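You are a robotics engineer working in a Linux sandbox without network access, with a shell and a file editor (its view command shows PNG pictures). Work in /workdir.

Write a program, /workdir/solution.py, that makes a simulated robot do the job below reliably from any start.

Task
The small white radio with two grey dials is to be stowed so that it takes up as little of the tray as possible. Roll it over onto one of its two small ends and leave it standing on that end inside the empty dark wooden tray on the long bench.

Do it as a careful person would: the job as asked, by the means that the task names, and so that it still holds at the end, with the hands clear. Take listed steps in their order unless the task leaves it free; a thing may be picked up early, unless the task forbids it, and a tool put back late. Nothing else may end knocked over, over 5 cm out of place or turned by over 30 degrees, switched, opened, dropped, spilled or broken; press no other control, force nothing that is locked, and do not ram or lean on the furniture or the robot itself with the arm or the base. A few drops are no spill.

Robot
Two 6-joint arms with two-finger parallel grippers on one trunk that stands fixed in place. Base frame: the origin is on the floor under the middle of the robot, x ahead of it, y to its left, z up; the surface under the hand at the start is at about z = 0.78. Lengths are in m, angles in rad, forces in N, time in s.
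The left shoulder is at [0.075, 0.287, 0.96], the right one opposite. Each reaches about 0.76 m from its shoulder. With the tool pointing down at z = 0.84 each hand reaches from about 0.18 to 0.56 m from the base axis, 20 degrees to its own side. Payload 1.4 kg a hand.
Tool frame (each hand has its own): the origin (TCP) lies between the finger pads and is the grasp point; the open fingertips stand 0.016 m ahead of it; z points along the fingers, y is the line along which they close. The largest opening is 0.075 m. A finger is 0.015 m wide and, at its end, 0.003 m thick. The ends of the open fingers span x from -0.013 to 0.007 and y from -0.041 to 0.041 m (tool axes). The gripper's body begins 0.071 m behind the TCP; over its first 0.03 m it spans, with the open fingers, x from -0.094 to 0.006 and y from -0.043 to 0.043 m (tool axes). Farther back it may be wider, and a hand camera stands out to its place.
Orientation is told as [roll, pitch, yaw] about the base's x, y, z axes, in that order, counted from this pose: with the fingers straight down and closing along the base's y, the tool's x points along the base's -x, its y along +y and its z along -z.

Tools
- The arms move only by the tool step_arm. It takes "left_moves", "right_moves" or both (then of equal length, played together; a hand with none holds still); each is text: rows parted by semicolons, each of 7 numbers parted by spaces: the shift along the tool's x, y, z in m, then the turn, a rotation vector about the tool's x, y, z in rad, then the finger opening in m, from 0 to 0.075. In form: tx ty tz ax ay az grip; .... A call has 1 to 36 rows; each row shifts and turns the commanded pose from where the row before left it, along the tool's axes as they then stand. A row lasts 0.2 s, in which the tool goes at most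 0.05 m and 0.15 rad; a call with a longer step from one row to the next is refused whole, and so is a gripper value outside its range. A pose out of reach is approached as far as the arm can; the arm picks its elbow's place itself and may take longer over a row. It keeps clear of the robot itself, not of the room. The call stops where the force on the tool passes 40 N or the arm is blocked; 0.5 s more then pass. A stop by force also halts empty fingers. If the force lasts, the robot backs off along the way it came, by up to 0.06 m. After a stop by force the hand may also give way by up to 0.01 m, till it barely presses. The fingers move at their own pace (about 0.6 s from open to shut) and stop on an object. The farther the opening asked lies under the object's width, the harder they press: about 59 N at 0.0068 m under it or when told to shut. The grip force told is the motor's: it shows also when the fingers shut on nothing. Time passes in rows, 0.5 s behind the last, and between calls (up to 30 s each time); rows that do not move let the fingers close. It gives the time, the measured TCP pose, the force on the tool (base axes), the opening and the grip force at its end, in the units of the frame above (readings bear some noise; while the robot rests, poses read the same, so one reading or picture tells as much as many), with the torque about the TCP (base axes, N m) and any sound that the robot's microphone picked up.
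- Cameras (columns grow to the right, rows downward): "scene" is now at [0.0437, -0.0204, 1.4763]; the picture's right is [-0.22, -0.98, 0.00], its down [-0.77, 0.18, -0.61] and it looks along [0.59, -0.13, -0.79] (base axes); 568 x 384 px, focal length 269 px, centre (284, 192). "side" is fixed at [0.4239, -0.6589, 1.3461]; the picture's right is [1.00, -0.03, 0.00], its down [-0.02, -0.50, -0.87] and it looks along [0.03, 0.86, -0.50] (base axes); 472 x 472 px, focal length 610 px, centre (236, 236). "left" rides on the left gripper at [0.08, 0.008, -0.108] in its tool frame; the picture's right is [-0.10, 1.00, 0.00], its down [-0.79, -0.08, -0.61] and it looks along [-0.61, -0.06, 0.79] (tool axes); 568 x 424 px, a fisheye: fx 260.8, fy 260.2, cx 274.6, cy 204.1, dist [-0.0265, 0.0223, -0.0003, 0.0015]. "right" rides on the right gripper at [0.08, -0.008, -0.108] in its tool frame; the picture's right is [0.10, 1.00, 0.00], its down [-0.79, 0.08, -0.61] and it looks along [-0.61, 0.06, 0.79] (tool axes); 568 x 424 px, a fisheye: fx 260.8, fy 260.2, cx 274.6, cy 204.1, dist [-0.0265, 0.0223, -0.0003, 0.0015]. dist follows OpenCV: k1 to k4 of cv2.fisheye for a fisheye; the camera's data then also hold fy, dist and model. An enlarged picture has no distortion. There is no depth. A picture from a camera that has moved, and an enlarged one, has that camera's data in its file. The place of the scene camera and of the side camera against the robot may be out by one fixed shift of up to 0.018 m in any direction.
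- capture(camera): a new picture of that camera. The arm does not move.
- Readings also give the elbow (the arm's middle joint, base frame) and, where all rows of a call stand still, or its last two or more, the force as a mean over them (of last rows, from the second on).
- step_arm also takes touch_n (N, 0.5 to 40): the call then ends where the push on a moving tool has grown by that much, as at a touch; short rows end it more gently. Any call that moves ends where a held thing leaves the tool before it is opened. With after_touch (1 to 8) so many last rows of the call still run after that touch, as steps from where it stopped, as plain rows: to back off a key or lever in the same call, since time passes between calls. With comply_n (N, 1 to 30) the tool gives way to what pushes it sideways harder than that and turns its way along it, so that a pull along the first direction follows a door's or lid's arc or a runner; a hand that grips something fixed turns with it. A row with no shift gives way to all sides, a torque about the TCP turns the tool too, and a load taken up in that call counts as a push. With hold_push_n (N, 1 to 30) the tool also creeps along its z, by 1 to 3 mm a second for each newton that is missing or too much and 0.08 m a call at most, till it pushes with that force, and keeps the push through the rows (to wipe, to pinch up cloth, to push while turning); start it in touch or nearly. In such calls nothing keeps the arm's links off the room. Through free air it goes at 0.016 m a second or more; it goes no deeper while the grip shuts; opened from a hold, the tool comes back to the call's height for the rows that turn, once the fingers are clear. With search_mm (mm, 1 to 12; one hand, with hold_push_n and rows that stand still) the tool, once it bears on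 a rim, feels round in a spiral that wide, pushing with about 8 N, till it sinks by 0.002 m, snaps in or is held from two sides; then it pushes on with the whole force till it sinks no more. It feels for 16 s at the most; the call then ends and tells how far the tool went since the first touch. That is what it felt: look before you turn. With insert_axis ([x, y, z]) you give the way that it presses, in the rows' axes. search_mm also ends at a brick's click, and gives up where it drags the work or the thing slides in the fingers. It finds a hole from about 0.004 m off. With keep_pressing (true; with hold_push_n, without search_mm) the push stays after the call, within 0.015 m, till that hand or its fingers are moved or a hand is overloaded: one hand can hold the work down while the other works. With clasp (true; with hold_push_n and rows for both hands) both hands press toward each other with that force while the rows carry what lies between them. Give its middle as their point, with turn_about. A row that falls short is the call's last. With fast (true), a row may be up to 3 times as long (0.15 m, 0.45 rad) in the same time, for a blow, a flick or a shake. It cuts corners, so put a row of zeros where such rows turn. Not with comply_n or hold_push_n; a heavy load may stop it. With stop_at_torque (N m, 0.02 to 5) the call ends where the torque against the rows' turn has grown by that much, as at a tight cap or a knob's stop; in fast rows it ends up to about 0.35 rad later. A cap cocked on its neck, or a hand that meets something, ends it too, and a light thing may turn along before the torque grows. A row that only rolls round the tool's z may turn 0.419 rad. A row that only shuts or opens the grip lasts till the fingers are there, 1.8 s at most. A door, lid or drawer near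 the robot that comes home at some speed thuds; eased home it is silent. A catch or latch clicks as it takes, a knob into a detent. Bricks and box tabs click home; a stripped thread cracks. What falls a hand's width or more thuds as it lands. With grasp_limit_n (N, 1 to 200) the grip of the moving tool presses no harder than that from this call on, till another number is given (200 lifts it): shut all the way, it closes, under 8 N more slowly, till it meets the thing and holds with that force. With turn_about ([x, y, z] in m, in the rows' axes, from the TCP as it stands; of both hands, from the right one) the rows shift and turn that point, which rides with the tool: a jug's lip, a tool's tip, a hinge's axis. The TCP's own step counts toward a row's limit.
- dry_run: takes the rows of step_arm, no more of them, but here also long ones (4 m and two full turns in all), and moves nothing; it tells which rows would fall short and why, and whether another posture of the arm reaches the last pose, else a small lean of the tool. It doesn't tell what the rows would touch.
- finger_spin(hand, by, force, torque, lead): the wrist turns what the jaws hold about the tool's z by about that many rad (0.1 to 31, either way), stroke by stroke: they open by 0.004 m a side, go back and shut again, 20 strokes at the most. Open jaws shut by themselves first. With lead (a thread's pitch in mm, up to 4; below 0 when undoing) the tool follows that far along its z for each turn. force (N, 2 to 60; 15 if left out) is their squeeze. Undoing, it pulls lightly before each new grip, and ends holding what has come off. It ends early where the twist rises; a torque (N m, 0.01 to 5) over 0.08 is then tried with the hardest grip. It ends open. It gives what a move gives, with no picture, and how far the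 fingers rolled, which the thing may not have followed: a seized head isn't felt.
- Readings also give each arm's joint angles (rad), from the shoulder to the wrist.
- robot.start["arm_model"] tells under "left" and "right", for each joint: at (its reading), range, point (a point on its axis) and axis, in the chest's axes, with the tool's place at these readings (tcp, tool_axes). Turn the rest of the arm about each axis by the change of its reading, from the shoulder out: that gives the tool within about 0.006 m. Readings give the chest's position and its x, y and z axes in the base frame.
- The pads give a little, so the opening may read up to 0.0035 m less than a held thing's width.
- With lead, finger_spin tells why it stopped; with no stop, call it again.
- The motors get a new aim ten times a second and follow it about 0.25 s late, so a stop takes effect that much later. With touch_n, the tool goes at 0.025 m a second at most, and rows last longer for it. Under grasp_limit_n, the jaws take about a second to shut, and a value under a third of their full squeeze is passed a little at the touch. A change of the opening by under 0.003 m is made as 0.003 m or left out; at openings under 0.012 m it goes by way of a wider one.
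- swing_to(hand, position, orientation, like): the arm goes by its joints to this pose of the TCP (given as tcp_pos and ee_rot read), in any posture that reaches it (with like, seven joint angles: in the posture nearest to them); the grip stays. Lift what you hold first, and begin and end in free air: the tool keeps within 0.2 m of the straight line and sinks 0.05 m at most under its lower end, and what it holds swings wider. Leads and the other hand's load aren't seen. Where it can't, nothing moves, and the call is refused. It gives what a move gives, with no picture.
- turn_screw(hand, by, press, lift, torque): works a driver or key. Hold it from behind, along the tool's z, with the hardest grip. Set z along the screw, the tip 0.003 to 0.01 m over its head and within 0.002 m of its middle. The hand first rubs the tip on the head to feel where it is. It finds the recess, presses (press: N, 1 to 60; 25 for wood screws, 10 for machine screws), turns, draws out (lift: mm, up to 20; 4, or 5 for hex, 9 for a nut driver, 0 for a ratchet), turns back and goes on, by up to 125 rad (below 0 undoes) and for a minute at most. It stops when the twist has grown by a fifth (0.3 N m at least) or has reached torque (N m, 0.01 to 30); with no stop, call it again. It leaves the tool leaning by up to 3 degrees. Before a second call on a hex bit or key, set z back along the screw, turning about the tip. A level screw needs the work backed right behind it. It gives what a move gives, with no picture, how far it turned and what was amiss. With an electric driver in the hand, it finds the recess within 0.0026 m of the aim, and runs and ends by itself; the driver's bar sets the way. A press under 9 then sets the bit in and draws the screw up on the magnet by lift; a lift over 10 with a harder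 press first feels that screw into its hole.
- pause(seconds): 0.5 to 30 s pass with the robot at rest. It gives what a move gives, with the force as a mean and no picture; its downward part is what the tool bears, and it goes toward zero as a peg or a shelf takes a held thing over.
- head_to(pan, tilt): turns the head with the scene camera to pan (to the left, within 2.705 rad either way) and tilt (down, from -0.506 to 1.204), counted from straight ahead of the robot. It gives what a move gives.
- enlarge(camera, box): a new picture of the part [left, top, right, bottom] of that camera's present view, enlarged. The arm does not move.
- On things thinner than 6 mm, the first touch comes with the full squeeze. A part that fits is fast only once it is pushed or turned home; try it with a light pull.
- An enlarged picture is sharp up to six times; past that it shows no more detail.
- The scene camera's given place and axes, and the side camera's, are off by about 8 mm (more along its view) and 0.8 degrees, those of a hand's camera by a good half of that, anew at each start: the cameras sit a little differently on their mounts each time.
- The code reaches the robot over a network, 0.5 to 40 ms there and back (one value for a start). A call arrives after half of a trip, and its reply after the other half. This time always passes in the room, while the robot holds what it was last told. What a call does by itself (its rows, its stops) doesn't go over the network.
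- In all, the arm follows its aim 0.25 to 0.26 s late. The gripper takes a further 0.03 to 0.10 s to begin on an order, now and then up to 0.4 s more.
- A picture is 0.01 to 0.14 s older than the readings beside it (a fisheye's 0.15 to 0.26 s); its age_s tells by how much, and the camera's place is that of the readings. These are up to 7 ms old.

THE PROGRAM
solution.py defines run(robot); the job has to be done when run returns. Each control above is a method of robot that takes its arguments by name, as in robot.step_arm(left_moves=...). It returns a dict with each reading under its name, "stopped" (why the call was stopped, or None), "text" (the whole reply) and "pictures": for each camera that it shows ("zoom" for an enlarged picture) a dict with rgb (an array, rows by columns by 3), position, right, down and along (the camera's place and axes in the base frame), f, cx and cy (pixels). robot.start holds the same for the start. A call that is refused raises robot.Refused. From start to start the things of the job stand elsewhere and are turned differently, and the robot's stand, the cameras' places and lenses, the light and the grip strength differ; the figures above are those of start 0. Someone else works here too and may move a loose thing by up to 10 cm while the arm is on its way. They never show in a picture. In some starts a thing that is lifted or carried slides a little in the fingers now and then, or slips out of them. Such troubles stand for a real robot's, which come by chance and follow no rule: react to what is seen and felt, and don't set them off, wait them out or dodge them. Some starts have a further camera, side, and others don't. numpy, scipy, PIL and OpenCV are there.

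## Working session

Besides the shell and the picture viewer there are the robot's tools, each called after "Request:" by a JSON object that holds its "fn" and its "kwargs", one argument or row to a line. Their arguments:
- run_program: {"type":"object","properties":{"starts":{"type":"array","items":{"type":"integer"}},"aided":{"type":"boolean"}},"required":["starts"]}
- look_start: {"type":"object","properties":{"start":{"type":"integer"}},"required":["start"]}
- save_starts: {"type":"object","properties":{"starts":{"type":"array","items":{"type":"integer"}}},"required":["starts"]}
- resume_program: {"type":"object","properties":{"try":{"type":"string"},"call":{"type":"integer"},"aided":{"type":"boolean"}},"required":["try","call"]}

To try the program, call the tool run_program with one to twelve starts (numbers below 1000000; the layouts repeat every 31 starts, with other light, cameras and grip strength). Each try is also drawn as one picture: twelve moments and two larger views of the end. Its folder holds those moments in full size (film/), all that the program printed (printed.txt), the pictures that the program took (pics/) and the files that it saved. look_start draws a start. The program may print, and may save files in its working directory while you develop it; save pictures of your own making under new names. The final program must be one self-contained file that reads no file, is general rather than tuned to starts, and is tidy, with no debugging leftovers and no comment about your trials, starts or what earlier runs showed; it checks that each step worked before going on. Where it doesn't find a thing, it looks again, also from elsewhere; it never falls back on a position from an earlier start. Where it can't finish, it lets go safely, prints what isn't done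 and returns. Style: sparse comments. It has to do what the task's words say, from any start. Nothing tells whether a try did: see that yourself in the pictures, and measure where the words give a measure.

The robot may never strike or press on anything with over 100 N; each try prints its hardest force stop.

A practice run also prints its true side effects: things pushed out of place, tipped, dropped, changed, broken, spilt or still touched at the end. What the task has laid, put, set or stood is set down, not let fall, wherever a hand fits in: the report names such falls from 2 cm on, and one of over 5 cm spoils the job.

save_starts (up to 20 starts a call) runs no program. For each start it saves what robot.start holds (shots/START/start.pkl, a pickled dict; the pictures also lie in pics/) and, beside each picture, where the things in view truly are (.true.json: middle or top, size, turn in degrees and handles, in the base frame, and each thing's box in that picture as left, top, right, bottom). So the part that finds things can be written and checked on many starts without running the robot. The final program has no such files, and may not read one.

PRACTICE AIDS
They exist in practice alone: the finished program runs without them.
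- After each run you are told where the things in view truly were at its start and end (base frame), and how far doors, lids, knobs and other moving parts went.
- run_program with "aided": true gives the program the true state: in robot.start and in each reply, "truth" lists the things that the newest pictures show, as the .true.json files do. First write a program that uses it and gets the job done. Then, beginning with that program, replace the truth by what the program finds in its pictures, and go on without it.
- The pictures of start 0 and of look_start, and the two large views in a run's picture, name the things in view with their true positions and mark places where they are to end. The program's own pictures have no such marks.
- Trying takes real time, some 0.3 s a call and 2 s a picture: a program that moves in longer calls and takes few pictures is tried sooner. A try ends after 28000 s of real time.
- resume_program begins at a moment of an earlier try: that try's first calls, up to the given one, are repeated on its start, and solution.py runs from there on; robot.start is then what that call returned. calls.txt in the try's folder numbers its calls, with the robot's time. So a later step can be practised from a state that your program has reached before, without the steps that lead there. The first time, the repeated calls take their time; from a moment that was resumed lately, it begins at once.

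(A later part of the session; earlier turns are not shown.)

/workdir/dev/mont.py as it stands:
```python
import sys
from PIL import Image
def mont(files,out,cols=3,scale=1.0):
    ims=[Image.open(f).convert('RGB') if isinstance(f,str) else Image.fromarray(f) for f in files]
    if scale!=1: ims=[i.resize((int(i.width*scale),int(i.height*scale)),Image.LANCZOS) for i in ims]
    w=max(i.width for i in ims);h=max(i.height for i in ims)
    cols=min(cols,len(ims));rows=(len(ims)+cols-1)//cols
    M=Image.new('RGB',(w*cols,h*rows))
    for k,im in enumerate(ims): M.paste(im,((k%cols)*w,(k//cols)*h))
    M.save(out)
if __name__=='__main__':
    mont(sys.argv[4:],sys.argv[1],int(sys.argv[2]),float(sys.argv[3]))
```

```bash
cd /workdir; cat src/a_base.py src/d1_cam.py src/d2_find.py
```

```text
"""Roll the white radio onto one of its small ends and stand it inside the wooden tray."""
import itertools
from collections import namedtuple

import cv2
import numpy as np
from scipy import ndimage
from scipy.spatial.transform import Rotation

BENCH = 0.78
UP = np.array([0.0, 0.0, 1.0])

# Rounded boxes. The radio's x runs along it, its y across its faces, its z toward the dials.
Shape = namedtuple("Shape", "half radius")
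RADIO = Shape(np.array([0.075, 0.030, 0.035]), 0.018)
TRAY = Shape(np.array([0.125, 0.135, 0.0275]), 0.004)
DIAL_TOPS = np.array([[-0.033, -0.003, 0.052], [0.033, -0.003, 0.052]])
DIAL_RADIUS = 0.011
RADIO_WEIGHT = 5.0
TRAY_WALL = 0.010
TRAY_FLOOR = 0.004
WOOD = np.array([168.0, 125.0, 77.0])

OPEN = 0.075
FINGERTIP = 0.016
TOOL_DOWN = np.diag([-1.0, 1.0, -1.0])
WRIST_IN_TOOL = np.array([-0.044, 0.0, -0.1663])


class Setback(Exception):
    """A step did not work out."""


# ---------------------------------------------------------------- poses

def pose(rotation=None, position=(0, 0, 0)):
    result = np.eye(4)
    if rotation is not None:
        result[:3, :3] = rotation
    result[:3, 3] = position
    return result


def turn(vector):
    return Rotation.from_rotvec(vector).as_matrix()


def turn_between(a, b):
    """The smallest rotation that takes direction a to direction b."""
    axis = np.cross(a, b)
    length = np.linalg.norm(axis)
    return turn(axis / max(length, 1e-9) * np.arctan2(length, a @ b))


def shifted(poses, offset):
    result = np.array(poses)
    result[..., :3, 3] += offset
    return result


def transform(poses, points):
    return points @ np.swapaxes(poses[..., :3, :3], -1, -2) + poses[..., None, :3, 3]


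def local(frame, points):
    return (points - frame[:3, 3]) @ frame[:3, :3]


def difference(a, b):
    """Shift and rotation vector that lead from pose a to pose b, in a's axes."""
    step = np.linalg.inv(a) @ b
    return step[:3, 3], Rotation.from_matrix(step[:3, :3]).as_rotvec()


def gap(a, b):
    return tuple(np.linalg.norm(part) for part in difference(a, b))


def angle(a, b):
    return np.arctan2(np.linalg.norm(np.cross(a, b)), a @ b)


def unit(vectors):
    return vectors / np.maximum(np.linalg.norm(vectors, axis=-1, keepdims=True), 1e-12)


def lattice(extent, pitch, heights=(0.0,)):
    line = np.arange(-extent, extent + pitch / 2, pitch)
    return np.array(list(itertools.product(line, line, heights)))


def box_distance(points, half, radius=0.0):
    excess = np.abs(points) - (half - radius)
    outside = np.linalg.norm(np.maximum(excess, 0), axis=-1)
    return outside + np.minimum(excess.max(axis=-1), 0) - radius



# ---------------------------------------------------------------- seeing

def ramp(values, low, high):
    return np.clip((values - low) / (high - low), 0, 1)


def materials(rgb):
    """How much each pixel looks like each material; the bench's wood sets white balance and exposure."""
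    logs = np.log(rgb + 3)
    red, green, blue = logs.transpose(2, 0, 1)
    bench = (red - blue > 0.6) & (red - green < 0.46 * (red - blue)) & (green > np.log(60))
    usual = np.log(WOOD)
    red, green, blue = (logs - (np.median(logs[bench], axis=0) - usual if bench.sum() > 500 else 0)).transpose(2, 0, 1)
    warmth, light = red - blue, green - usual[1]
    redness = (red - green) / np.maximum(warmth, 0.2)
    neutral = ramp(warmth, 0.55, 0.35)
    pale = neutral * ramp(light, -0.7, -0.3)
    tray = ramp(warmth, 0.15, 0.35) * ramp(redness, 0.44, 0.52) * ramp(light, -0.2, -0.5) * ramp(light, -2.6, -2.1)
    return {"light": light, "neutral": neutral, "pale": pale, "white": neutral * ramp(light, -0.1, 0.25),
            "wood": (1 - neutral) * ramp(redness, 0.54, 0.46), "tray": tray,
            "finger": ramp(light, -0.2, -0.6) * ramp(red - green, 0.3, 0.15)}


class View:
    """A picture with its camera. Each cover gives the distance of points from a thing that hides others."""

    def __init__(self, picture, *covers, correction=(0, 0, 0)):
        axes = np.column_stack([picture["right"], picture["down"], picture["along"]])
        self.correction = correction
        self.pose = pose(Rotation.from_matrix(axes).as_matrix(), np.add(picture["position"], correction))
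        self.eye = self.pose[:3, 3]
        self.focal = np.array([picture["f"], picture.get("fy", picture["f"])])
        self.centre = np.array([picture["cx"], picture["cy"]]) - 0.5
        self.fisheye = picture["dist"] if picture.get("model") == "fisheye" else None
        self.rgb = cv2.GaussianBlur(picture["rgb"].astype(np.float32), (0, 0), 0.8)
        self.size = np.array(self.rgb.shape[1::-1])
        self.maps = materials(self.rgb)
        self.covers = list(covers)

    def project(self, points):
        rays = local(self.pose, points)
        across = np.maximum(np.linalg.norm(rays[..., :2], axis=-1, keepdims=True), 1e-9)
        theta = np.minimum(np.arctan2(across, rays[..., 2:]), 1.5)
        if self.fisheye is None:
            spread = np.tan(theta)
        else:
            spread = theta * np.polyval([*self.fisheye[::-1], 1], theta ** 2)
        return self.centre + self.focal * rays[..., :2] / across * spread

    def in_frame(self, pixels):
        return ((pixels > 2) & (pixels < self.size - 3)).all(-1)

    def in_sight(self, points, *covers):
        rays = points[:, None] + np.linspace(0.004, 0.2, 50)[:, None] * unit(self.eye - points)[:, None]
        before_eye = (self.eye - rays) @ self.pose[:3, 2] < 0
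        seen = self.in_frame(self.project(points))
        for distance in (*self.covers, *covers):
            seen &= ~((distance(rays) < -0.001) & before_eye).any(-1)
        return seen

    def sample(self, image, pixels):
        flat = pixels.reshape(-1, 2).T[::-1]
        return ndimage.map_coordinates(image, flat, order=1).reshape(pixels.shape[:-1])

    def likeness(self, material, points):
        return self.sample(self.maps[material], self.project(points))


def radio_cover(radio, margin=0.0):
    return lambda points: radio_distance(local(radio, points), RADIO.radius) - margin


def tray_cover(tray, margin=0.003):
    return lambda points: wall_distance(tray, points) - margin


def rounded_box(shape):
    grid = np.array([p for p in itertools.product(range(6), repeat=3) if sum(p) == 5], float)
    octant = shape.half - shape.radius + shape.radius * unit(np.sin(grid * np.pi / 10))
    return np.vstack([octant * signs for signs in itertools.product((-1, 1), repeat=3)])


def dial(top):
    angles = np.linspace(0, 2 * np.pi, 24, endpoint=False)
    ring = top + DIAL_RADIUS * np.column_stack([np.cos(angles), np.sin(angles), 0 * angles])
    return np.vstack([ring, ring - (top[2] - RADIO.half[2]) * UP])


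# A model is a list of convex parts; `brightness` tells if a part is lighter or darker than what is around it.
Part = namedtuple("Part", "points material brightness samples")
RADIO_MODEL = [Part(rounded_box(RADIO), "pale", 1, 100), *(Part(dial(top), "neutral", -1, 24) for top in DIAL_TOPS)]
FINGER_WEDGE = np.array([[-3, 37.5, 16], [-3, 40.5, 16], [-18, 37.5, 1], [0, 47, -12]]) / 1000
FINGER_MODEL = [Part(FINGER_WEDGE * [1, side, 1], "finger", -1, 60) for side in (-1, 1)]
TRAY_MODEL = [Part(rounded_box(TRAY), "tray", 0, 160)]

# Per part, `seen` is the share of its outline that is in sight and `found` the share that lies on an edge.
Sighting = namedtuple("Sighting", "pose seen found")


def outline(part, thing, eye):
    """Points on a part's outline as seen from the eye, and the outward normals there (base frame)."""
    points = transform(thing, part.points)
    rays = points - eye
    sight = unit(unit(rays).mean(0))
    flat = rays @ turn_between(UP, sight)
    hull = cv2.convexHull((flat[:, :2] / np.maximum(flat[:, 2:], 1e-3)).astype(np.float32), returnPoints=False)
    loop = points[np.append(hull, hull[0])]
    lengths = np.cumsum([0, *np.linalg.norm(np.diff(unit(loop - eye), axis=0), axis=1)])
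    places = (np.arange(part.samples) + 0.5) / part.samples * lengths[-1]
    rim = np.column_stack([np.interp(places, lengths, column) for column in loop.T])
    segment = np.searchsorted(lengths, places)
    normals = unit(np.cross(loop[segment] - loop[segment - 1], rim - eye))
    return rim, normals * np.sign(((rim - points.mean(0)) * normals).sum(-1))[:, None]


def search(view, model, poses, offsets, band):
    """Each pose, shifted to where the main part's outline matches best, with its score; the best first."""
    part = model[0]._replace(samples=48)
    found = []
    for thing in poses:
        rim, normals = outline(part, thing, view.eye)
        inner = view.likeness(part.material, rim - band * normals + offsets[:, None])
        outer = view.likeness(part.material, rim + band * normals + offsets[:, None])
        core = view.likeness(part.material, (rim[::3] + rim.mean(0)) / 2 + offsets[:, None])
        scores = (inner * (1 - 0.7 * outer)).mean(-1) * (0.7 + 0.3 * core.mean(-1))
        found.append((scores.max(), shifted(thing, offsets[np.argmax(scores)])))
    return sorted(found, key=lambda match: -match[0])


def edges(view, part, rim, normals, reach):
    """Look along each normal for the part's edge. Gives direction, distance (px), strength and px per m."""
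    pixels = view.project(rim)
    stretch = (view.project(rim + 0.001 * normals) - pixels) / 0.001
    directions, scale = unit(stretch), np.median(np.linalg.norm(stretch, axis=-1))
    span = int(max(3, reach * scale))
    steps = np.arange(-span - 4, span + 5)
    lines = pixels[:, None] + steps[:, None] * directions[:, None]

    def either_side(material):
        values = ndimage.uniform_filter1d(view.sample(view.maps[material], lines), 3, axis=1)
        return values[:, 1:-7], values[:, 7:-1]

    inner_light, outer_light = either_side("light")
    inside, outside = either_side(part.material)
    contrast = ramp(part.brightness * (inner_light - outer_light), 0.1, 0.35)
    outside = np.maximum(1 - outside, contrast)
    colours = np.stack([view.sample(channel, lines) for channel in view.rgb.transpose(2, 0, 1)], axis=-1)
    slope = np.linalg.norm(np.gradient(colours, axis=1), axis=-1)
    before, middle, after = slope[:, 3:-5], slope[:, 4:-4], slope[:, 5:-3]
    peaks = (middle >= before) & (middle > after)
    strength = inside * outside * peaks * middle / (middle + 3) * view.in_frame(lines[:, 4:-4])
    best = np.arange(len(rim)), np.argmax(strength * (1 - 0.4 * (steps[4:-4] / span) ** 2), axis=1)
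    fraction = 0.5 * (after - before)[best] / np.maximum((2 * middle - before - after)[best], 1e-6)
    distance = steps[4:-4][best[1]] + np.clip(fraction, -0.5, 0.5)
    return directions, distance, ramp(strength[best], 0.1, 0.5), scale


def fit(view, model, guess, spread, start=None, reach=0.012):
    """Fit a pose to the edges in a view. `spread` says how far it may shift and turn along its own axes."""
    thing = guess if start is None else start
    prior = np.diag(1 / np.array(spread) ** 2)
    nudges = np.array([pose(turn(n[3:]), n[:3]) for n in np.eye(6) * 1e-4])
    for reach in np.geomspace(reach, 0.002, 8):
        own = [radio_cover(thing)] if model is RADIO_MODEL else []
        seen, found, terms = np.zeros(len(model)), np.zeros(len(model)), []
        for index, part in enumerate(model):
            rim, normals = outline(part, thing, view.eye)
            visible = view.in_sight(rim, *own)
            if visible.sum() < 4:
                continue
            rim, normals = rim[visible], normals[visible]
            directions, distance, strength, scale = edges(view, part, rim, normals, reach)
            moved = view.project(transform(thing @ nudges, local(thing, rim))) - view.project(rim)
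            terms.append(((moved * directions).sum(-1).T / 1e-4, distance, strength,
                          np.full(len(rim), max(1.0, 0.3 * reach * scale))))
            seen[index] = visible.mean()
            found[index] = np.sum(strength * (np.abs(distance) < max(1.5, 0.0012 * scale))) / part.samples
        if not terms:
            break
        rows, misses, weights, tolerances = map(np.concatenate, zip(*terms))
        away, step = np.concatenate(difference(guess, thing)), np.zeros(6)
        for _ in range(5):
            trust = weights / (1 + ((misses - rows @ step) / tolerances) ** 2) / (2 * tolerances) ** 2
            step = np.linalg.solve(rows.T * trust @ rows + prior, rows.T * trust @ misses - prior @ away)
        thing = thing @ pose(turn(step[3:]), step[:3])
    return Sighting(thing, seen, found)


def seeds(view, material, height, size, count):
    """Places over the bench where a patch of that size stands out in that material."""
    grid = np.stack(np.meshgrid(np.arange(0.18, 0.9, 0.01), np.arange(-0.7, 0.7, 0.01), height), axis=-1)[:, :, 0]
    amount = view.likeness(material, grid)
    contrast = ndimage.gaussian_filter(amount, size * 25) - ndimage.gaussian_filter(amount, size * 75)
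    peaks = (contrast == ndimage.maximum_filter(contrast, 7)) & (contrast > 0.1)
    return grid[peaks][np.argsort(-contrast[peaks])[:count]]


def spun(thing, step, full_turn=180):
    return [pose(turn(yaw * UP) @ thing[:3, :3], thing[:3, 3]) for yaw in np.radians(np.arange(0, full_turn, step))]


def resting_spread(thing, shift, tilt, yaw):
    return [shift] * 3 + [yaw if axis == top_axis(thing)[0] else tilt for axis in range(3)]


def tray_candidates(view):
    places = seeds(view, "tray", BENCH + TRAY.half[2], 0.25, 4)
    poses = [thing for place in places for thing in spun(pose(None, place), 7.5)]
    return search(view, TRAY_MODEL, poses, lattice(0.08, 0.01), 0.012)


def refine_tray(view, guess):
    """The best fit near the guess, trying both ways round for the long side."""
    fits = []
    for yaw in (0, np.pi / 2):
        thing = search(view, TRAY_MODEL, [guess @ pose(turn(yaw * UP))], lattice(0.02, 0.005), 0.008)[0][1]
        fits.append(fit(view, TRAY_MODEL, thing, resting_spread(thing, 0.02, 0.012, 0.1), reach=0.016))
    return max(fits, key=lambda sighting: sighting.found[0])


def bench_poses(view, place, up, step, full_turn=180):
    """The radio with its own direction `up` on top, at each heading, in line with that place and on the bench."""
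    thing = pose(turn_between(up, UP))
    ray = (view.eye - place) / (view.eye - place)[2]
    return spun(shifted(thing, place + (BENCH - underside(thing) - place[2]) * ray), step, full_turn)


def radio_candidates(view):
    """The best match for each white patch of about the radio's size."""
    matches = []
    for place in seeds(view, "white", BENCH + 0.05, 0.08, 8):
        poses = [thing for up in np.eye(3) for thing in bench_poses(view, place, up, 15)]
        matches.append(search(view, RADIO_MODEL, poses, lattice(0.048, 0.008), 0.007)[0])
    return sorted(matches, key=lambda match: -match[0])


def conviction(sighting):
    """How well body and dials bear a sighting out."""
    dials = np.sum(sighting.found[1:] - 0.4 * sighting.seen[1:])
    return sighting.found[0] / max(sighting.seen[0], 0.7) + 0.25 * dials


def with_dials(view, body, spread, reach):
    """The best fit of the whole radio, over the four ways in which it fills that body."""
    flips = (np.eye(3), *(turn(np.pi * axis) for axis in np.eye(3)))
    return max((fit(view, RADIO_MODEL, body @ pose(flip), spread, reach=reach) for flip in flips), key=conviction)


def flat_radio(view, place):
    """The best fit near that place for a radio that rests on an end, on a face or upright."""
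    fits = []
    for up in np.eye(3):
        body = search(view, RADIO_MODEL, bench_poses(view, place, up, 7.5), lattice(0.048, 0.006), 0.005)[0][1]
        spread = resting_spread(body, 0.02, 0.015, 0.15)
        fits.append(with_dials(view, levelled(fit(view, RADIO_MODEL[:1], body, spread).pose), spread, 0.004))
    return max(fits, key=conviction)


def leaning_radio(view, place):
    """The best fit near that place for a radio at any slant."""
    ups = [np.array([np.sin(pitch), np.cos(pitch) * np.sin(roll), np.cos(pitch) * np.cos(roll)])
           for pitch in np.radians(np.arange(0, 76, 15)) for roll in np.radians(np.arange(-60, 91, 30))]
    matches = [match for up in ups for match in
               search(view, RADIO_MODEL, bench_poses(view, place, up, 15, 360), lattice(0.024, 0.008), 0.006)[:2]]
    spread = [0.012] * 3 + [0.3] * 3
    bodies = [fit(view, RADIO_MODEL[:1], body, spread).pose for _, body in sorted(matches, key=lambda m: -m[0])[:12]]
    return max((with_dials(view, body, spread, 0.008) for body in bodies), key=conviction)


def hand_distance(points, width):
    """Roughly the distance of points, given in the tool frame, from the fingers and the gripper's body."""
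    x, y, depth = points[..., 0], np.abs(points[..., 1]) - width / 2, 0.017 - points[..., 2]
    fingers = np.max([-y, y - 0.005 - 0.36 * depth, x - 0.009, -x - 0.014 - depth, -depth, depth - 0.09], axis=0)
    body = np.max([0.083 - depth, x - 0.01, np.abs(points[..., 1]) - 0.055], axis=0)
    return np.minimum(fingers, body)
```

```bash
cd /workdir; cat dev/data.py dev/viz.py dev/logwrap.py dev/drops.py; ls runs/016_start16 runs/016_start16/pics | head -60
```

```text
from sag import *
import cv2,os
def frames(run,pics=True):
    """pictures of a logged run with tag, tool pose and truth"""
    s,L=load(run);files=sorted(f for f in glob.glob(f'/workdir/runs/{run}/pics/*.png') if not os.path.basename(f).startswith('000'))
    k=0;stack=[];info={};last=s;out=[];radio=None
    for n,name,kw,e in L:
        if name=='mark':
            if kw.startswith('/'): stack and stack.pop()
            elif kw not in('fit','setback','plan'): stack.append(kw)
            info.update(e);continue
        if 'left_tcp_pos' in e: last=e
        for c,p in e['pictures'].items():
            p=dict(p);p['rgb']=cv2.imread(files[k])[...,::-1].copy();k+=1
            tr=thing(e,'wooden desk tray');side=info.get('side')
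            out.append(dict(run=run,n=n,tag=stack[-1] if stack else None,cam=kw.get('camera'),key=c,pic=p,radio=true_radio(e),radio_t=thing(e,'battery radio'),tray=tr and tpose(tr),side=side,info=dict(info),grip=info.get('grip'),tool=side and toolof(last,side),reply=last,start=s))
    return out
from data import *
from mont import mont
def draw(v,model,T,im=None,color=(0,255,0),text=None):
    if im is None: im=np.clip(v.rgb,0,255).astype(np.uint8).copy()
    for part in model:
        rim,n=S.outline(part,T,v.eye);ok=v.in_sight(rim,*([S.radio_cover(T)] if model is S.RADIO_MODEL else []))
        for p in v.project(rim[ok]): cv2.circle(im,(int(p[0]*16),int(p[1]*16)),16,color,-1,cv2.LINE_AA,4)
    if text: cv2.putText(im,text,(4,18),0,.55,(255,255,0),2)
    return im
def err(A,B):
    """position error mm, and rotation (deg, base axes), allowing for the half-turn symmetry"""
    best=None
    for F in (np.eye(4),S.pose(S.turn(np.pi*S.UP))):
        r=Rot.from_matrix((A@F)[:3,:3]@B[:3,:3].T).as_rotvec()
        if best is None or np.linalg.norm(r)<np.linalg.norm(best): best=r
    return np.round((A-B)[:3,3]*1000,1),np.round(np.degrees(best),1)


# ---- development wrapper
import pickle as _pickle, traceback as _tb
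class _Log:
    def __init__(self, robot):
        self._r = robot; self.start = robot.start; self.Refused = robot.Refused; self.log = []; self.n = 0; self.last = robot.start
    def __getattr__(self, name):
        f = getattr(self._r, name)
        def call(**kw):
            r = f(**kw); self.n += 1
            e = {k: v for k, v in r.items() if k != 'pictures'}
            e['pictures'] = {c: {a: b for a, b in p.items() if a != 'rgb'} for c, p in r.get('pictures', {}).items()}
            self.log.append((self.n, name, kw, e)); self.last = r
            return r
        return call
    def mark(self, tag, **kw): self.log.append((self.n, 'mark', tag, kw))
def _wrap(cls, name):
    f = getattr(cls, name)
    def g(self, *a, **k):
        LOG.mark(name, side=self.hand.side, grip=self.grip, goal=self.goal, bias=self.bias, room_radio=self.room.radio, room_tray=self.room.tray, target=self.hand.target)
        try: return f(self, *a, **k)
        except Setback as e: LOG.mark('setback', why=str(e)); raise
        finally: LOG.mark('/' + name, grip=self.grip, goal=self.goal, bias=self.bias)
    setattr(cls, name, g)
for _n in [n for n in vars(Transfer) if not n.startswith('_') and n != 'carry_out' and callable(getattr(Transfer, n))]: _wrap(Transfer, _n)
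_fit = fit
def fit(view, model, *a, **k):
    s = _fit(view, model, *a, **k)
    if view.fisheye is not None and model is not FINGER_MODEL: LOG.mark('fit', model='radio' if model is RADIO_MODEL else 'tray', sighting=tuple(s))
    return s
_choose = choose_plan
def choose_plan(*a):
    p = _choose(*a); LOG.mark('plan', ease=p.ease); return p
_survey = survey
def survey(*a):
    LOG.mark('survey'); r = _survey(*a); LOG.mark('/survey', room_radio=r.radio, room_tray=r.tray); return r
_run = run
def run(robot):
    global LOG
    LOG = _Log(robot)
    try: _run(LOG)
    finally:
        s = {k: v for k, v in robot.start.items() if k != 'pictures'}
        s['pictures'] = {c: {a: b for a, b in p.items() if a != 'rgb'} for c, p in robot.start.get('pictures', {}).items()}
        _pickle.dump((s, LOG.log), open('log.pkl', 'wb'))


# ---- development: let the radio go at random moments of the carry
_rng = np.random.default_rng(); _left = [DROPS]
_carry, _move0 = Transfer.carry, Hand.move
_armed = [None]
def _carry_d(self):
    if _left[0] > 0 and abs(self.goal[2, 0]) > 0.9: _armed[0] = self
    try: _carry(self)
    finally: _armed[0] = None
def _move_d(self, path, **k):
    if _armed[0] is None or len(path) < 14: return _move0(self, path, **k)
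    n = int(_rng.integers(4, len(path)))
    _left[0] -= 1; _armed[0] = None
    _move0(self, path[:n]); self.load = 0.0; self.fingers(OPEN)
    raise Setback(f"test drop {n}/{len(path)}")
Transfer.carry, Hand.move = _carry_d, _move_d
runs/016_start16:
calls.txt
film
film.png
log.pkl
pics
printed.txt
solution.py

runs/016_start16/pics:
000_left.json
000_left.png
000_right.json
000_right.png
000_scene.json
000_scene.png
000_side.json
000_side.png
005_scene.json
005_scene.png
006_zoom.json
006_zoom.png
010_right.json
010_right.png
013_right.json
013_right.png
021_scene.json
021_scene.png
022_zoom.json
022_zoom.png
026_right.json
026_right.png
030_right.json
030_right.png
034_right.json
034_right.png
037_right.json
037_right.png
043_right.json
043_right.png
055_scene.json
055_scene.png
056_zoom.json
056_zoom.png
060_left.json
060_left.png
063_left.json
063_left.png
067_left.json
067_left.png
074_left.json
074_left.png
080_left.json
080_left.png
091_scene.json
091_scene.png
092_zoom.json
092_zoom.png
096_left.json
096_left.png
```

```bash
cd /workdir; cat src/e_motion.py src/f_survey.py; cat dev/sag.py | head -40; cat dev/mont.py
```

```text
# ---------------------------------------------------------------- moving

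ASIDE = 0.55


def straight(start, end, stride=0.02, swing=0.08):
    shift, spin = difference(start, end)
    count = max(1, int(np.ceil(max(np.linalg.norm(shift) / stride, np.linalg.norm(spin) / swing))))
    return np.array([start @ pose(turn(spin * t), shift * t) for t in np.arange(1, count + 1) / count])


class Hand:
    """One arm. `tool` is the pose read, `target` the pose wanted, `aim` the pose commanded to get it."""

    def __init__(self, robot, side):
        self.robot, self.side = robot, side
        self.arm = Kinematics(robot.start["arm_model"][side], np.array(robot.start["chest position"]))
        self.opening = OPEN
        self.load = 0.0
        self.trim = np.zeros(6)
        self.read(robot.start)
        self.aim = self.target = self.tool
        self.aim_known = True
        # The camera sits a little to one side on its mount; the fingers in its picture show by how much.
        fingers = fit(View(robot.start["pictures"][side]), FINGER_MODEL, self.tool, [0.005] * 3 + [1e-4] * 3, reach=0.015)
        self.camera_slip = local(self.tool, fingers.pose[:3, 3])[1] * (fingers.found.min() > 0.25)

    def read(self, reply):
        rotation = Rotation.from_euler("xyz", reply[self.side + "_ee_rot"]).as_matrix() @ TOOL_DOWN
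        self.tool = pose(rotation, reply[self.side + "_tcp_pos"])
        self.width = reply[self.side + "_gripper_width"]

    @property
    def holding(self):
        return self.opening < OPEN and self.width > 2 * RADIO.half[1] - 0.012

    def move(self, path, load=None, trim=None):
        """Run through the poses, while the allowances for load and friction pass over to the given ones."""
        joints, margins, _ = self.arm.inverse(path)
        if margins.min() < -0.3:
            raise Setback(f"the {self.side} arm cannot reach that far")
        if len(joints) > 3:
            padded = np.vstack([[self.arm.inverse(self.target)[0]] * 2, joints, [joints[-1]] * 2])
            joints = (padded[:-2] + padded[1:-1] + padded[2:]) / 3
        loads = np.linspace(self.load, self.load if load is None else load, len(joints) + 1)[1:]
        trims = np.linspace(self.trim, np.zeros(6) if trim is None else trim, len(joints) + 1)[1:]
        aims = []
        for q, weight, extra in zip(joints, loads, trims):
            aim = self.arm.forward(q - self.arm.sag(q, weight) + extra)
            aims.extend(straight(aims[-1] if aims else self.aim, aim, 0.048, 0.145))
        self.target, self.load, self.trim = self.arm.forward(joints[-1]), loads[-1], trims[-1]
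        for first in range(0, len(aims), 36):
            self._send(aims[first:first + 36])

    def _send(self, aims):
        rows = [np.concatenate([*difference(a, b), [self.opening]]) for a, b in zip([self.aim, *aims], aims)]
        text = ";".join(" ".join(f"{value:.6f}" for value in row) for row in rows)
        reply = self.robot.step_arm(**{self.side + "_moves": text})
        self.read(reply)
        self.aim = aims[-1]
        if reply["stopped"]:
            self.load, self.trim = self.load * self.holding, np.zeros(6)
            joints = self.arm.inverse(self.tool)[0]
            self.target, self.aim = self.tool, self.arm.forward(joints - self.arm.sag(joints, self.load))
            self.aim_known = False
            raise Setback(f"the {self.side} arm stopped: {reply['stopped']}")

    def go(self, target, stride=0.02, **allowances):
        self.move(straight(self.target, target, stride), **allowances)

    def go_toward(self, target, stride=0.02):
        """Go as much of the way as the arm can reach."""
        path = self.arm.eased(straight(self.target, target, stride), margin=0.0)
        path = path[np.cumprod(self.arm.inverse(path)[1] > -0.1, dtype=bool)]
        if len(path):
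            self.move(path)

    def rest(self):
        """Let the soft arm come to rest after a long move."""
        self.read(self.robot.pause(seconds=1.5))

    def settle(self, tries=2):
        """Take out what friction leaves between the reading and the target."""
        for _ in range(tries):
            distance, twist = gap(self.tool, self.target)
            if distance < 0.003 and twist < 0.02:
                break
            error = self.arm.inverse(self.target)[0] - self.arm.inverse(self.tool)[0]
            self.move(self.target[None], trim=np.clip(self.trim + 0.8 * error, -0.04, 0.04))

    def fingers(self, opening):
        self.opening = opening
        self._send([self.aim] * 3)

    def reach_out(self, room, target):
        drawn_in = self.arm.retracted(self.arm.heading(target))
        self.move(np.concatenate([self.arm.path(self.target, drawn_in), room.route(self.arm, drawn_in, target)]))
        self.rest()

    def park(self, room=None, turned_out=ASIDE):
        """Draw the hand in, then swing it to the side, out of the scene camera's way."""
        heading = np.copysign(turned_out, self.arm.base[1])
        drawn_in, aside = self.arm.retracted(self.arm.heading(self.target)), self.arm.retracted(heading)
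        if gap(self.target, aside)[0] > 0.02:
            inward = room.route(self.arm, self.target, drawn_in) if room else self.arm.path(self.target, drawn_in)
            self.move(np.concatenate([inward, self.arm.path(drawn_in, aside)]))
        if not self.aim_known:
            self.read(self.robot.swing_to(hand=self.side, position=aside[:3, 3].tolist(),
                                          orientation=[0, 0, heading]))
            self.aim, self.aim_known = aside, True

    def look(self, *covers):
        """The hand camera's view, in which the fingers and the given things hide what is behind them."""
        tool, width = self.tool, self.width
        picture = self.robot.capture(camera=self.side)["pictures"][self.side]
        return View(picture, lambda points: hand_distance(local(tool, points), width), *covers,
                    correction=-self.camera_slip * tool[:3, 1])


# ---------------------------------------------------------------- surveying

HEAD_POSES = [(0.0, 0.98), (-0.5, 0.9), (0.5, 0.9), (0.0, 1.2), (0.0, 0.7)]


def enlarged(robot, camera, view, centre, size):
    half = view.focal[0] * size / np.linalg.norm(centre - view.eye) * np.array([1.4, 1.0])
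    half = np.minimum(half, view.size / 2 - 1)
    middle = np.clip(view.project(centre), half, view.size - half)
    box = [int(value) for value in (*(middle - half), *(middle + half))]
    return View(robot.enlarge(camera=camera, box=box)["pictures"]["zoom"], *view.covers, correction=view.correction)


def find_tray(view, enough=0.6):
    fits = [refine_tray(view, guess) for _, guess in tray_candidates(view)[:3]]
    best = max(fits, key=lambda sighting: sighting.found[0], default=None)
    return best.pose if best and best.found[0] > enough else None


def find_radio(robot, camera, view):
    """The first sure sighting among the white patches, or else the best of the fair ones."""
    fits = []
    for _, guess in radio_candidates(view)[:3]:
        close_up = enlarged(robot, camera, view, guess[:3, 3], 0.14)
        for finder, handicap in ((flat_radio, 0.0), (leaning_radio, 0.1)):
            sighting = finder(close_up, guess[:3, 3])
            fits.append((conviction(sighting) - handicap, sighting.pose))
            if fits[-1][0] > 0.95:
                return sighting.pose
    score, radio = max(fits, key=lambda entry: entry[0], default=(0, None))
    return radio if score > 0.72 else None


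def on_bench(tray):
    return levelled(pose(tray[:3, :3], [*tray[:2, 3], BENCH + TRAY.half[2]]))


def clutter_map(view, tray, radio):
    """A function that tells for low points whether something other than tray or radio lies under them."""
    bare = view.maps["wood"].copy()
    for model, thing in ((TRAY_MODEL, tray), (RADIO_MODEL, radio)):
        for part in model:
            rim, normals = outline(part, thing, view.eye)
            cv2.fillConvexPoly(bare, view.project(rim + 0.015 * normals).astype(np.int32), 1.0)
    bare = cv2.blur(bare, (5, 5))

    def clutter(points):
        feet = points * [1, 1, 0] + BENCH * UP
        return (1 - view.sample(bare, view.project(feet))) * ramp(points[..., 2] - BENCH, 0.1, 0.05)

    return clutter


def viewpoints(robot, hands):
    """Camera names and pictures: from the head, then with the arms farther aside, then from the hands."""
    for turned_out in (ASIDE, 1.0):
        for hand in hands.values():
            hand.park(turned_out=turned_out)
        for pan, tilt in HEAD_POSES:
            robot.head_to(pan=pan, tilt=tilt)
            yield "scene", robot.capture(camera="scene")["pictures"]["scene"]
    for hand in hands.values():
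        hand.park(turned_out=0.0)
        yield hand.side, robot.capture(camera=hand.side)["pictures"][hand.side]
        hand.park()


def survey(robot, hands):
    """Find tray and radio, from one viewpoint after another."""
    tray, correction = None, np.zeros(3)
    for camera, picture in viewpoints(robot, hands):
        seen = find_tray(View(picture))
        if seen is not None:
            # The tray stands on the bench, which shows by how much the camera's height is out.
            tray = on_bench(seen)
            correction = (tray - seen)[:3, 3]
        if tray is None:
            continue
        view = View(picture, tray_cover(tray), correction=correction)
        radio = find_radio(robot, camera, view)
        if radio is None:
            continue
        room = Room(tray, radio, clutter_map(view, tray, radio))
        resting = levelled(radio)
        drop = underside(resting) - room.floor(resting[:3, 3])
        if abs(drop) < 0.02 and gap(resting, radio)[1] < 0.08:
            room.radio = shifted(resting, -drop * UP)
        return room
    raise Setback("the tray is not to be seen" if tray is None else "the radio is not to be seen")


def stands_in(tray, radio, room=-0.008):
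    """Whether the radio is upright on one end, on the tray's floor and that far within its walls."""
    relative = np.linalg.inv(tray) @ radio
    return (abs(relative[2, 0]) > np.cos(0.1)
            and abs(underside(relative) + TRAY.half[2] - TRAY_FLOOR) < 0.005
            and inside_tray(tray, transform(radio, RADIO_CORNERS)).min() > room)
from showlog import *
from scipy.spatial.transform import Rotation as Rot
def toolof(e,side): return S.pose(Rot.from_euler('xyz',e[side+'_ee_rot']).as_matrix()@S.TOOL_DOWN,e[side+'_tcp_pos'])
def true_radio(e):
    r=thing(e,'battery radio');a=thing(e,'battery radio volume dial');b=thing(e,'battery radio tuning dial')
    if r and r['tilt']==0: return tpose(r)
    if not r or not (a or b): return None
    z=-np.array((a or b)['axis']);z/=np.linalg.norm(z);c=np.array(r['centre'])
    if a and b: x=np.array(b['centre'])-a['centre']
    else:
        d=np.array((a or b)['centre'])-c; d-=z*(d@z); d/=np.linalg.norm(d); sg=-1 if a else 1
        x=S.turn(z*sg*np.arctan2(.003,.033))@d*sg
    x-=z*(x@z);x/=np.linalg.norm(x)
    return S.pose(np.column_stack([x,np.cross(z,x),z]),c)
def torque(arm,q,p):
    M=arm._moves(q)
    return np.array([ (m[:3,:3]@a)@np.cross(p-S.transform(m,pt[None])[0],[0,0,-1.]) for m,a,pt in zip(M,arm.axes,arm.points)])
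if __name__=='__main__':
  for run in sys.argv[2:]:
    s,L=load(run);side=sys.argv[1]
    arm=S.Kinematics(s['arm_model'][side],np.array(s['chest position']));aim=toolof(s,side)
    for n,name,kw,e in L:
        if name=='mark': print('---',kw); continue
        if name=='capture':
            R=true_radio(e)
            if R is not None: 
                G=np.linalg.inv(T)@R; print('    radio in tool',G[:3,3],G[:3,0],G[:3,1],'long',R[:3,0])
        if name=='step_arm' and side+'_moves' in kw:
            for row in kw[side+'_moves'].split(';'):
                v=np.array(row.split(),float);aim=aim@S.pose(S.turn(v[3:6]),v[:3])
            T=toolof(e,side);q=np.array(e[side+'_joint angles'])[arm.MOVING]
            print(n,np.round(q-arm.inverse(aim)[0],3),np.round(torque(arm,q,T[:3,3]+0.015*T[:3,2]),3),np.round(q-arm.inverse(T)[0],3))
            if e['stopped']: break
import sys
from PIL import Image
def mont(files,out,cols=3,scale=1.0):
    ims=[Image.open(f).convert('RGB') if isinstance(f,str) else Image.fromarray(f) for f in files]
    if scale!=1: ims=[i.resize((int(i.width*scale),int(i.height*scale)),Image.LANCZOS) for i in ims]
    w=max(i.width for i in ims);h=max(i.height for i in ims)
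    cols=min(cols,len(ims));rows=(len(ims)+cols-1)//cols
    M=Image.new('RGB',(w*cols,h*rows))
    for k,im in enumerate(ims): M.paste(im,((k%cols)*w,(k//cols)*h))
    M.save(out)
if __name__=='__main__':
    mont(sys.argv[4:],sys.argv[1],int(sys.argv[2]),float(sys.argv[3]))
```

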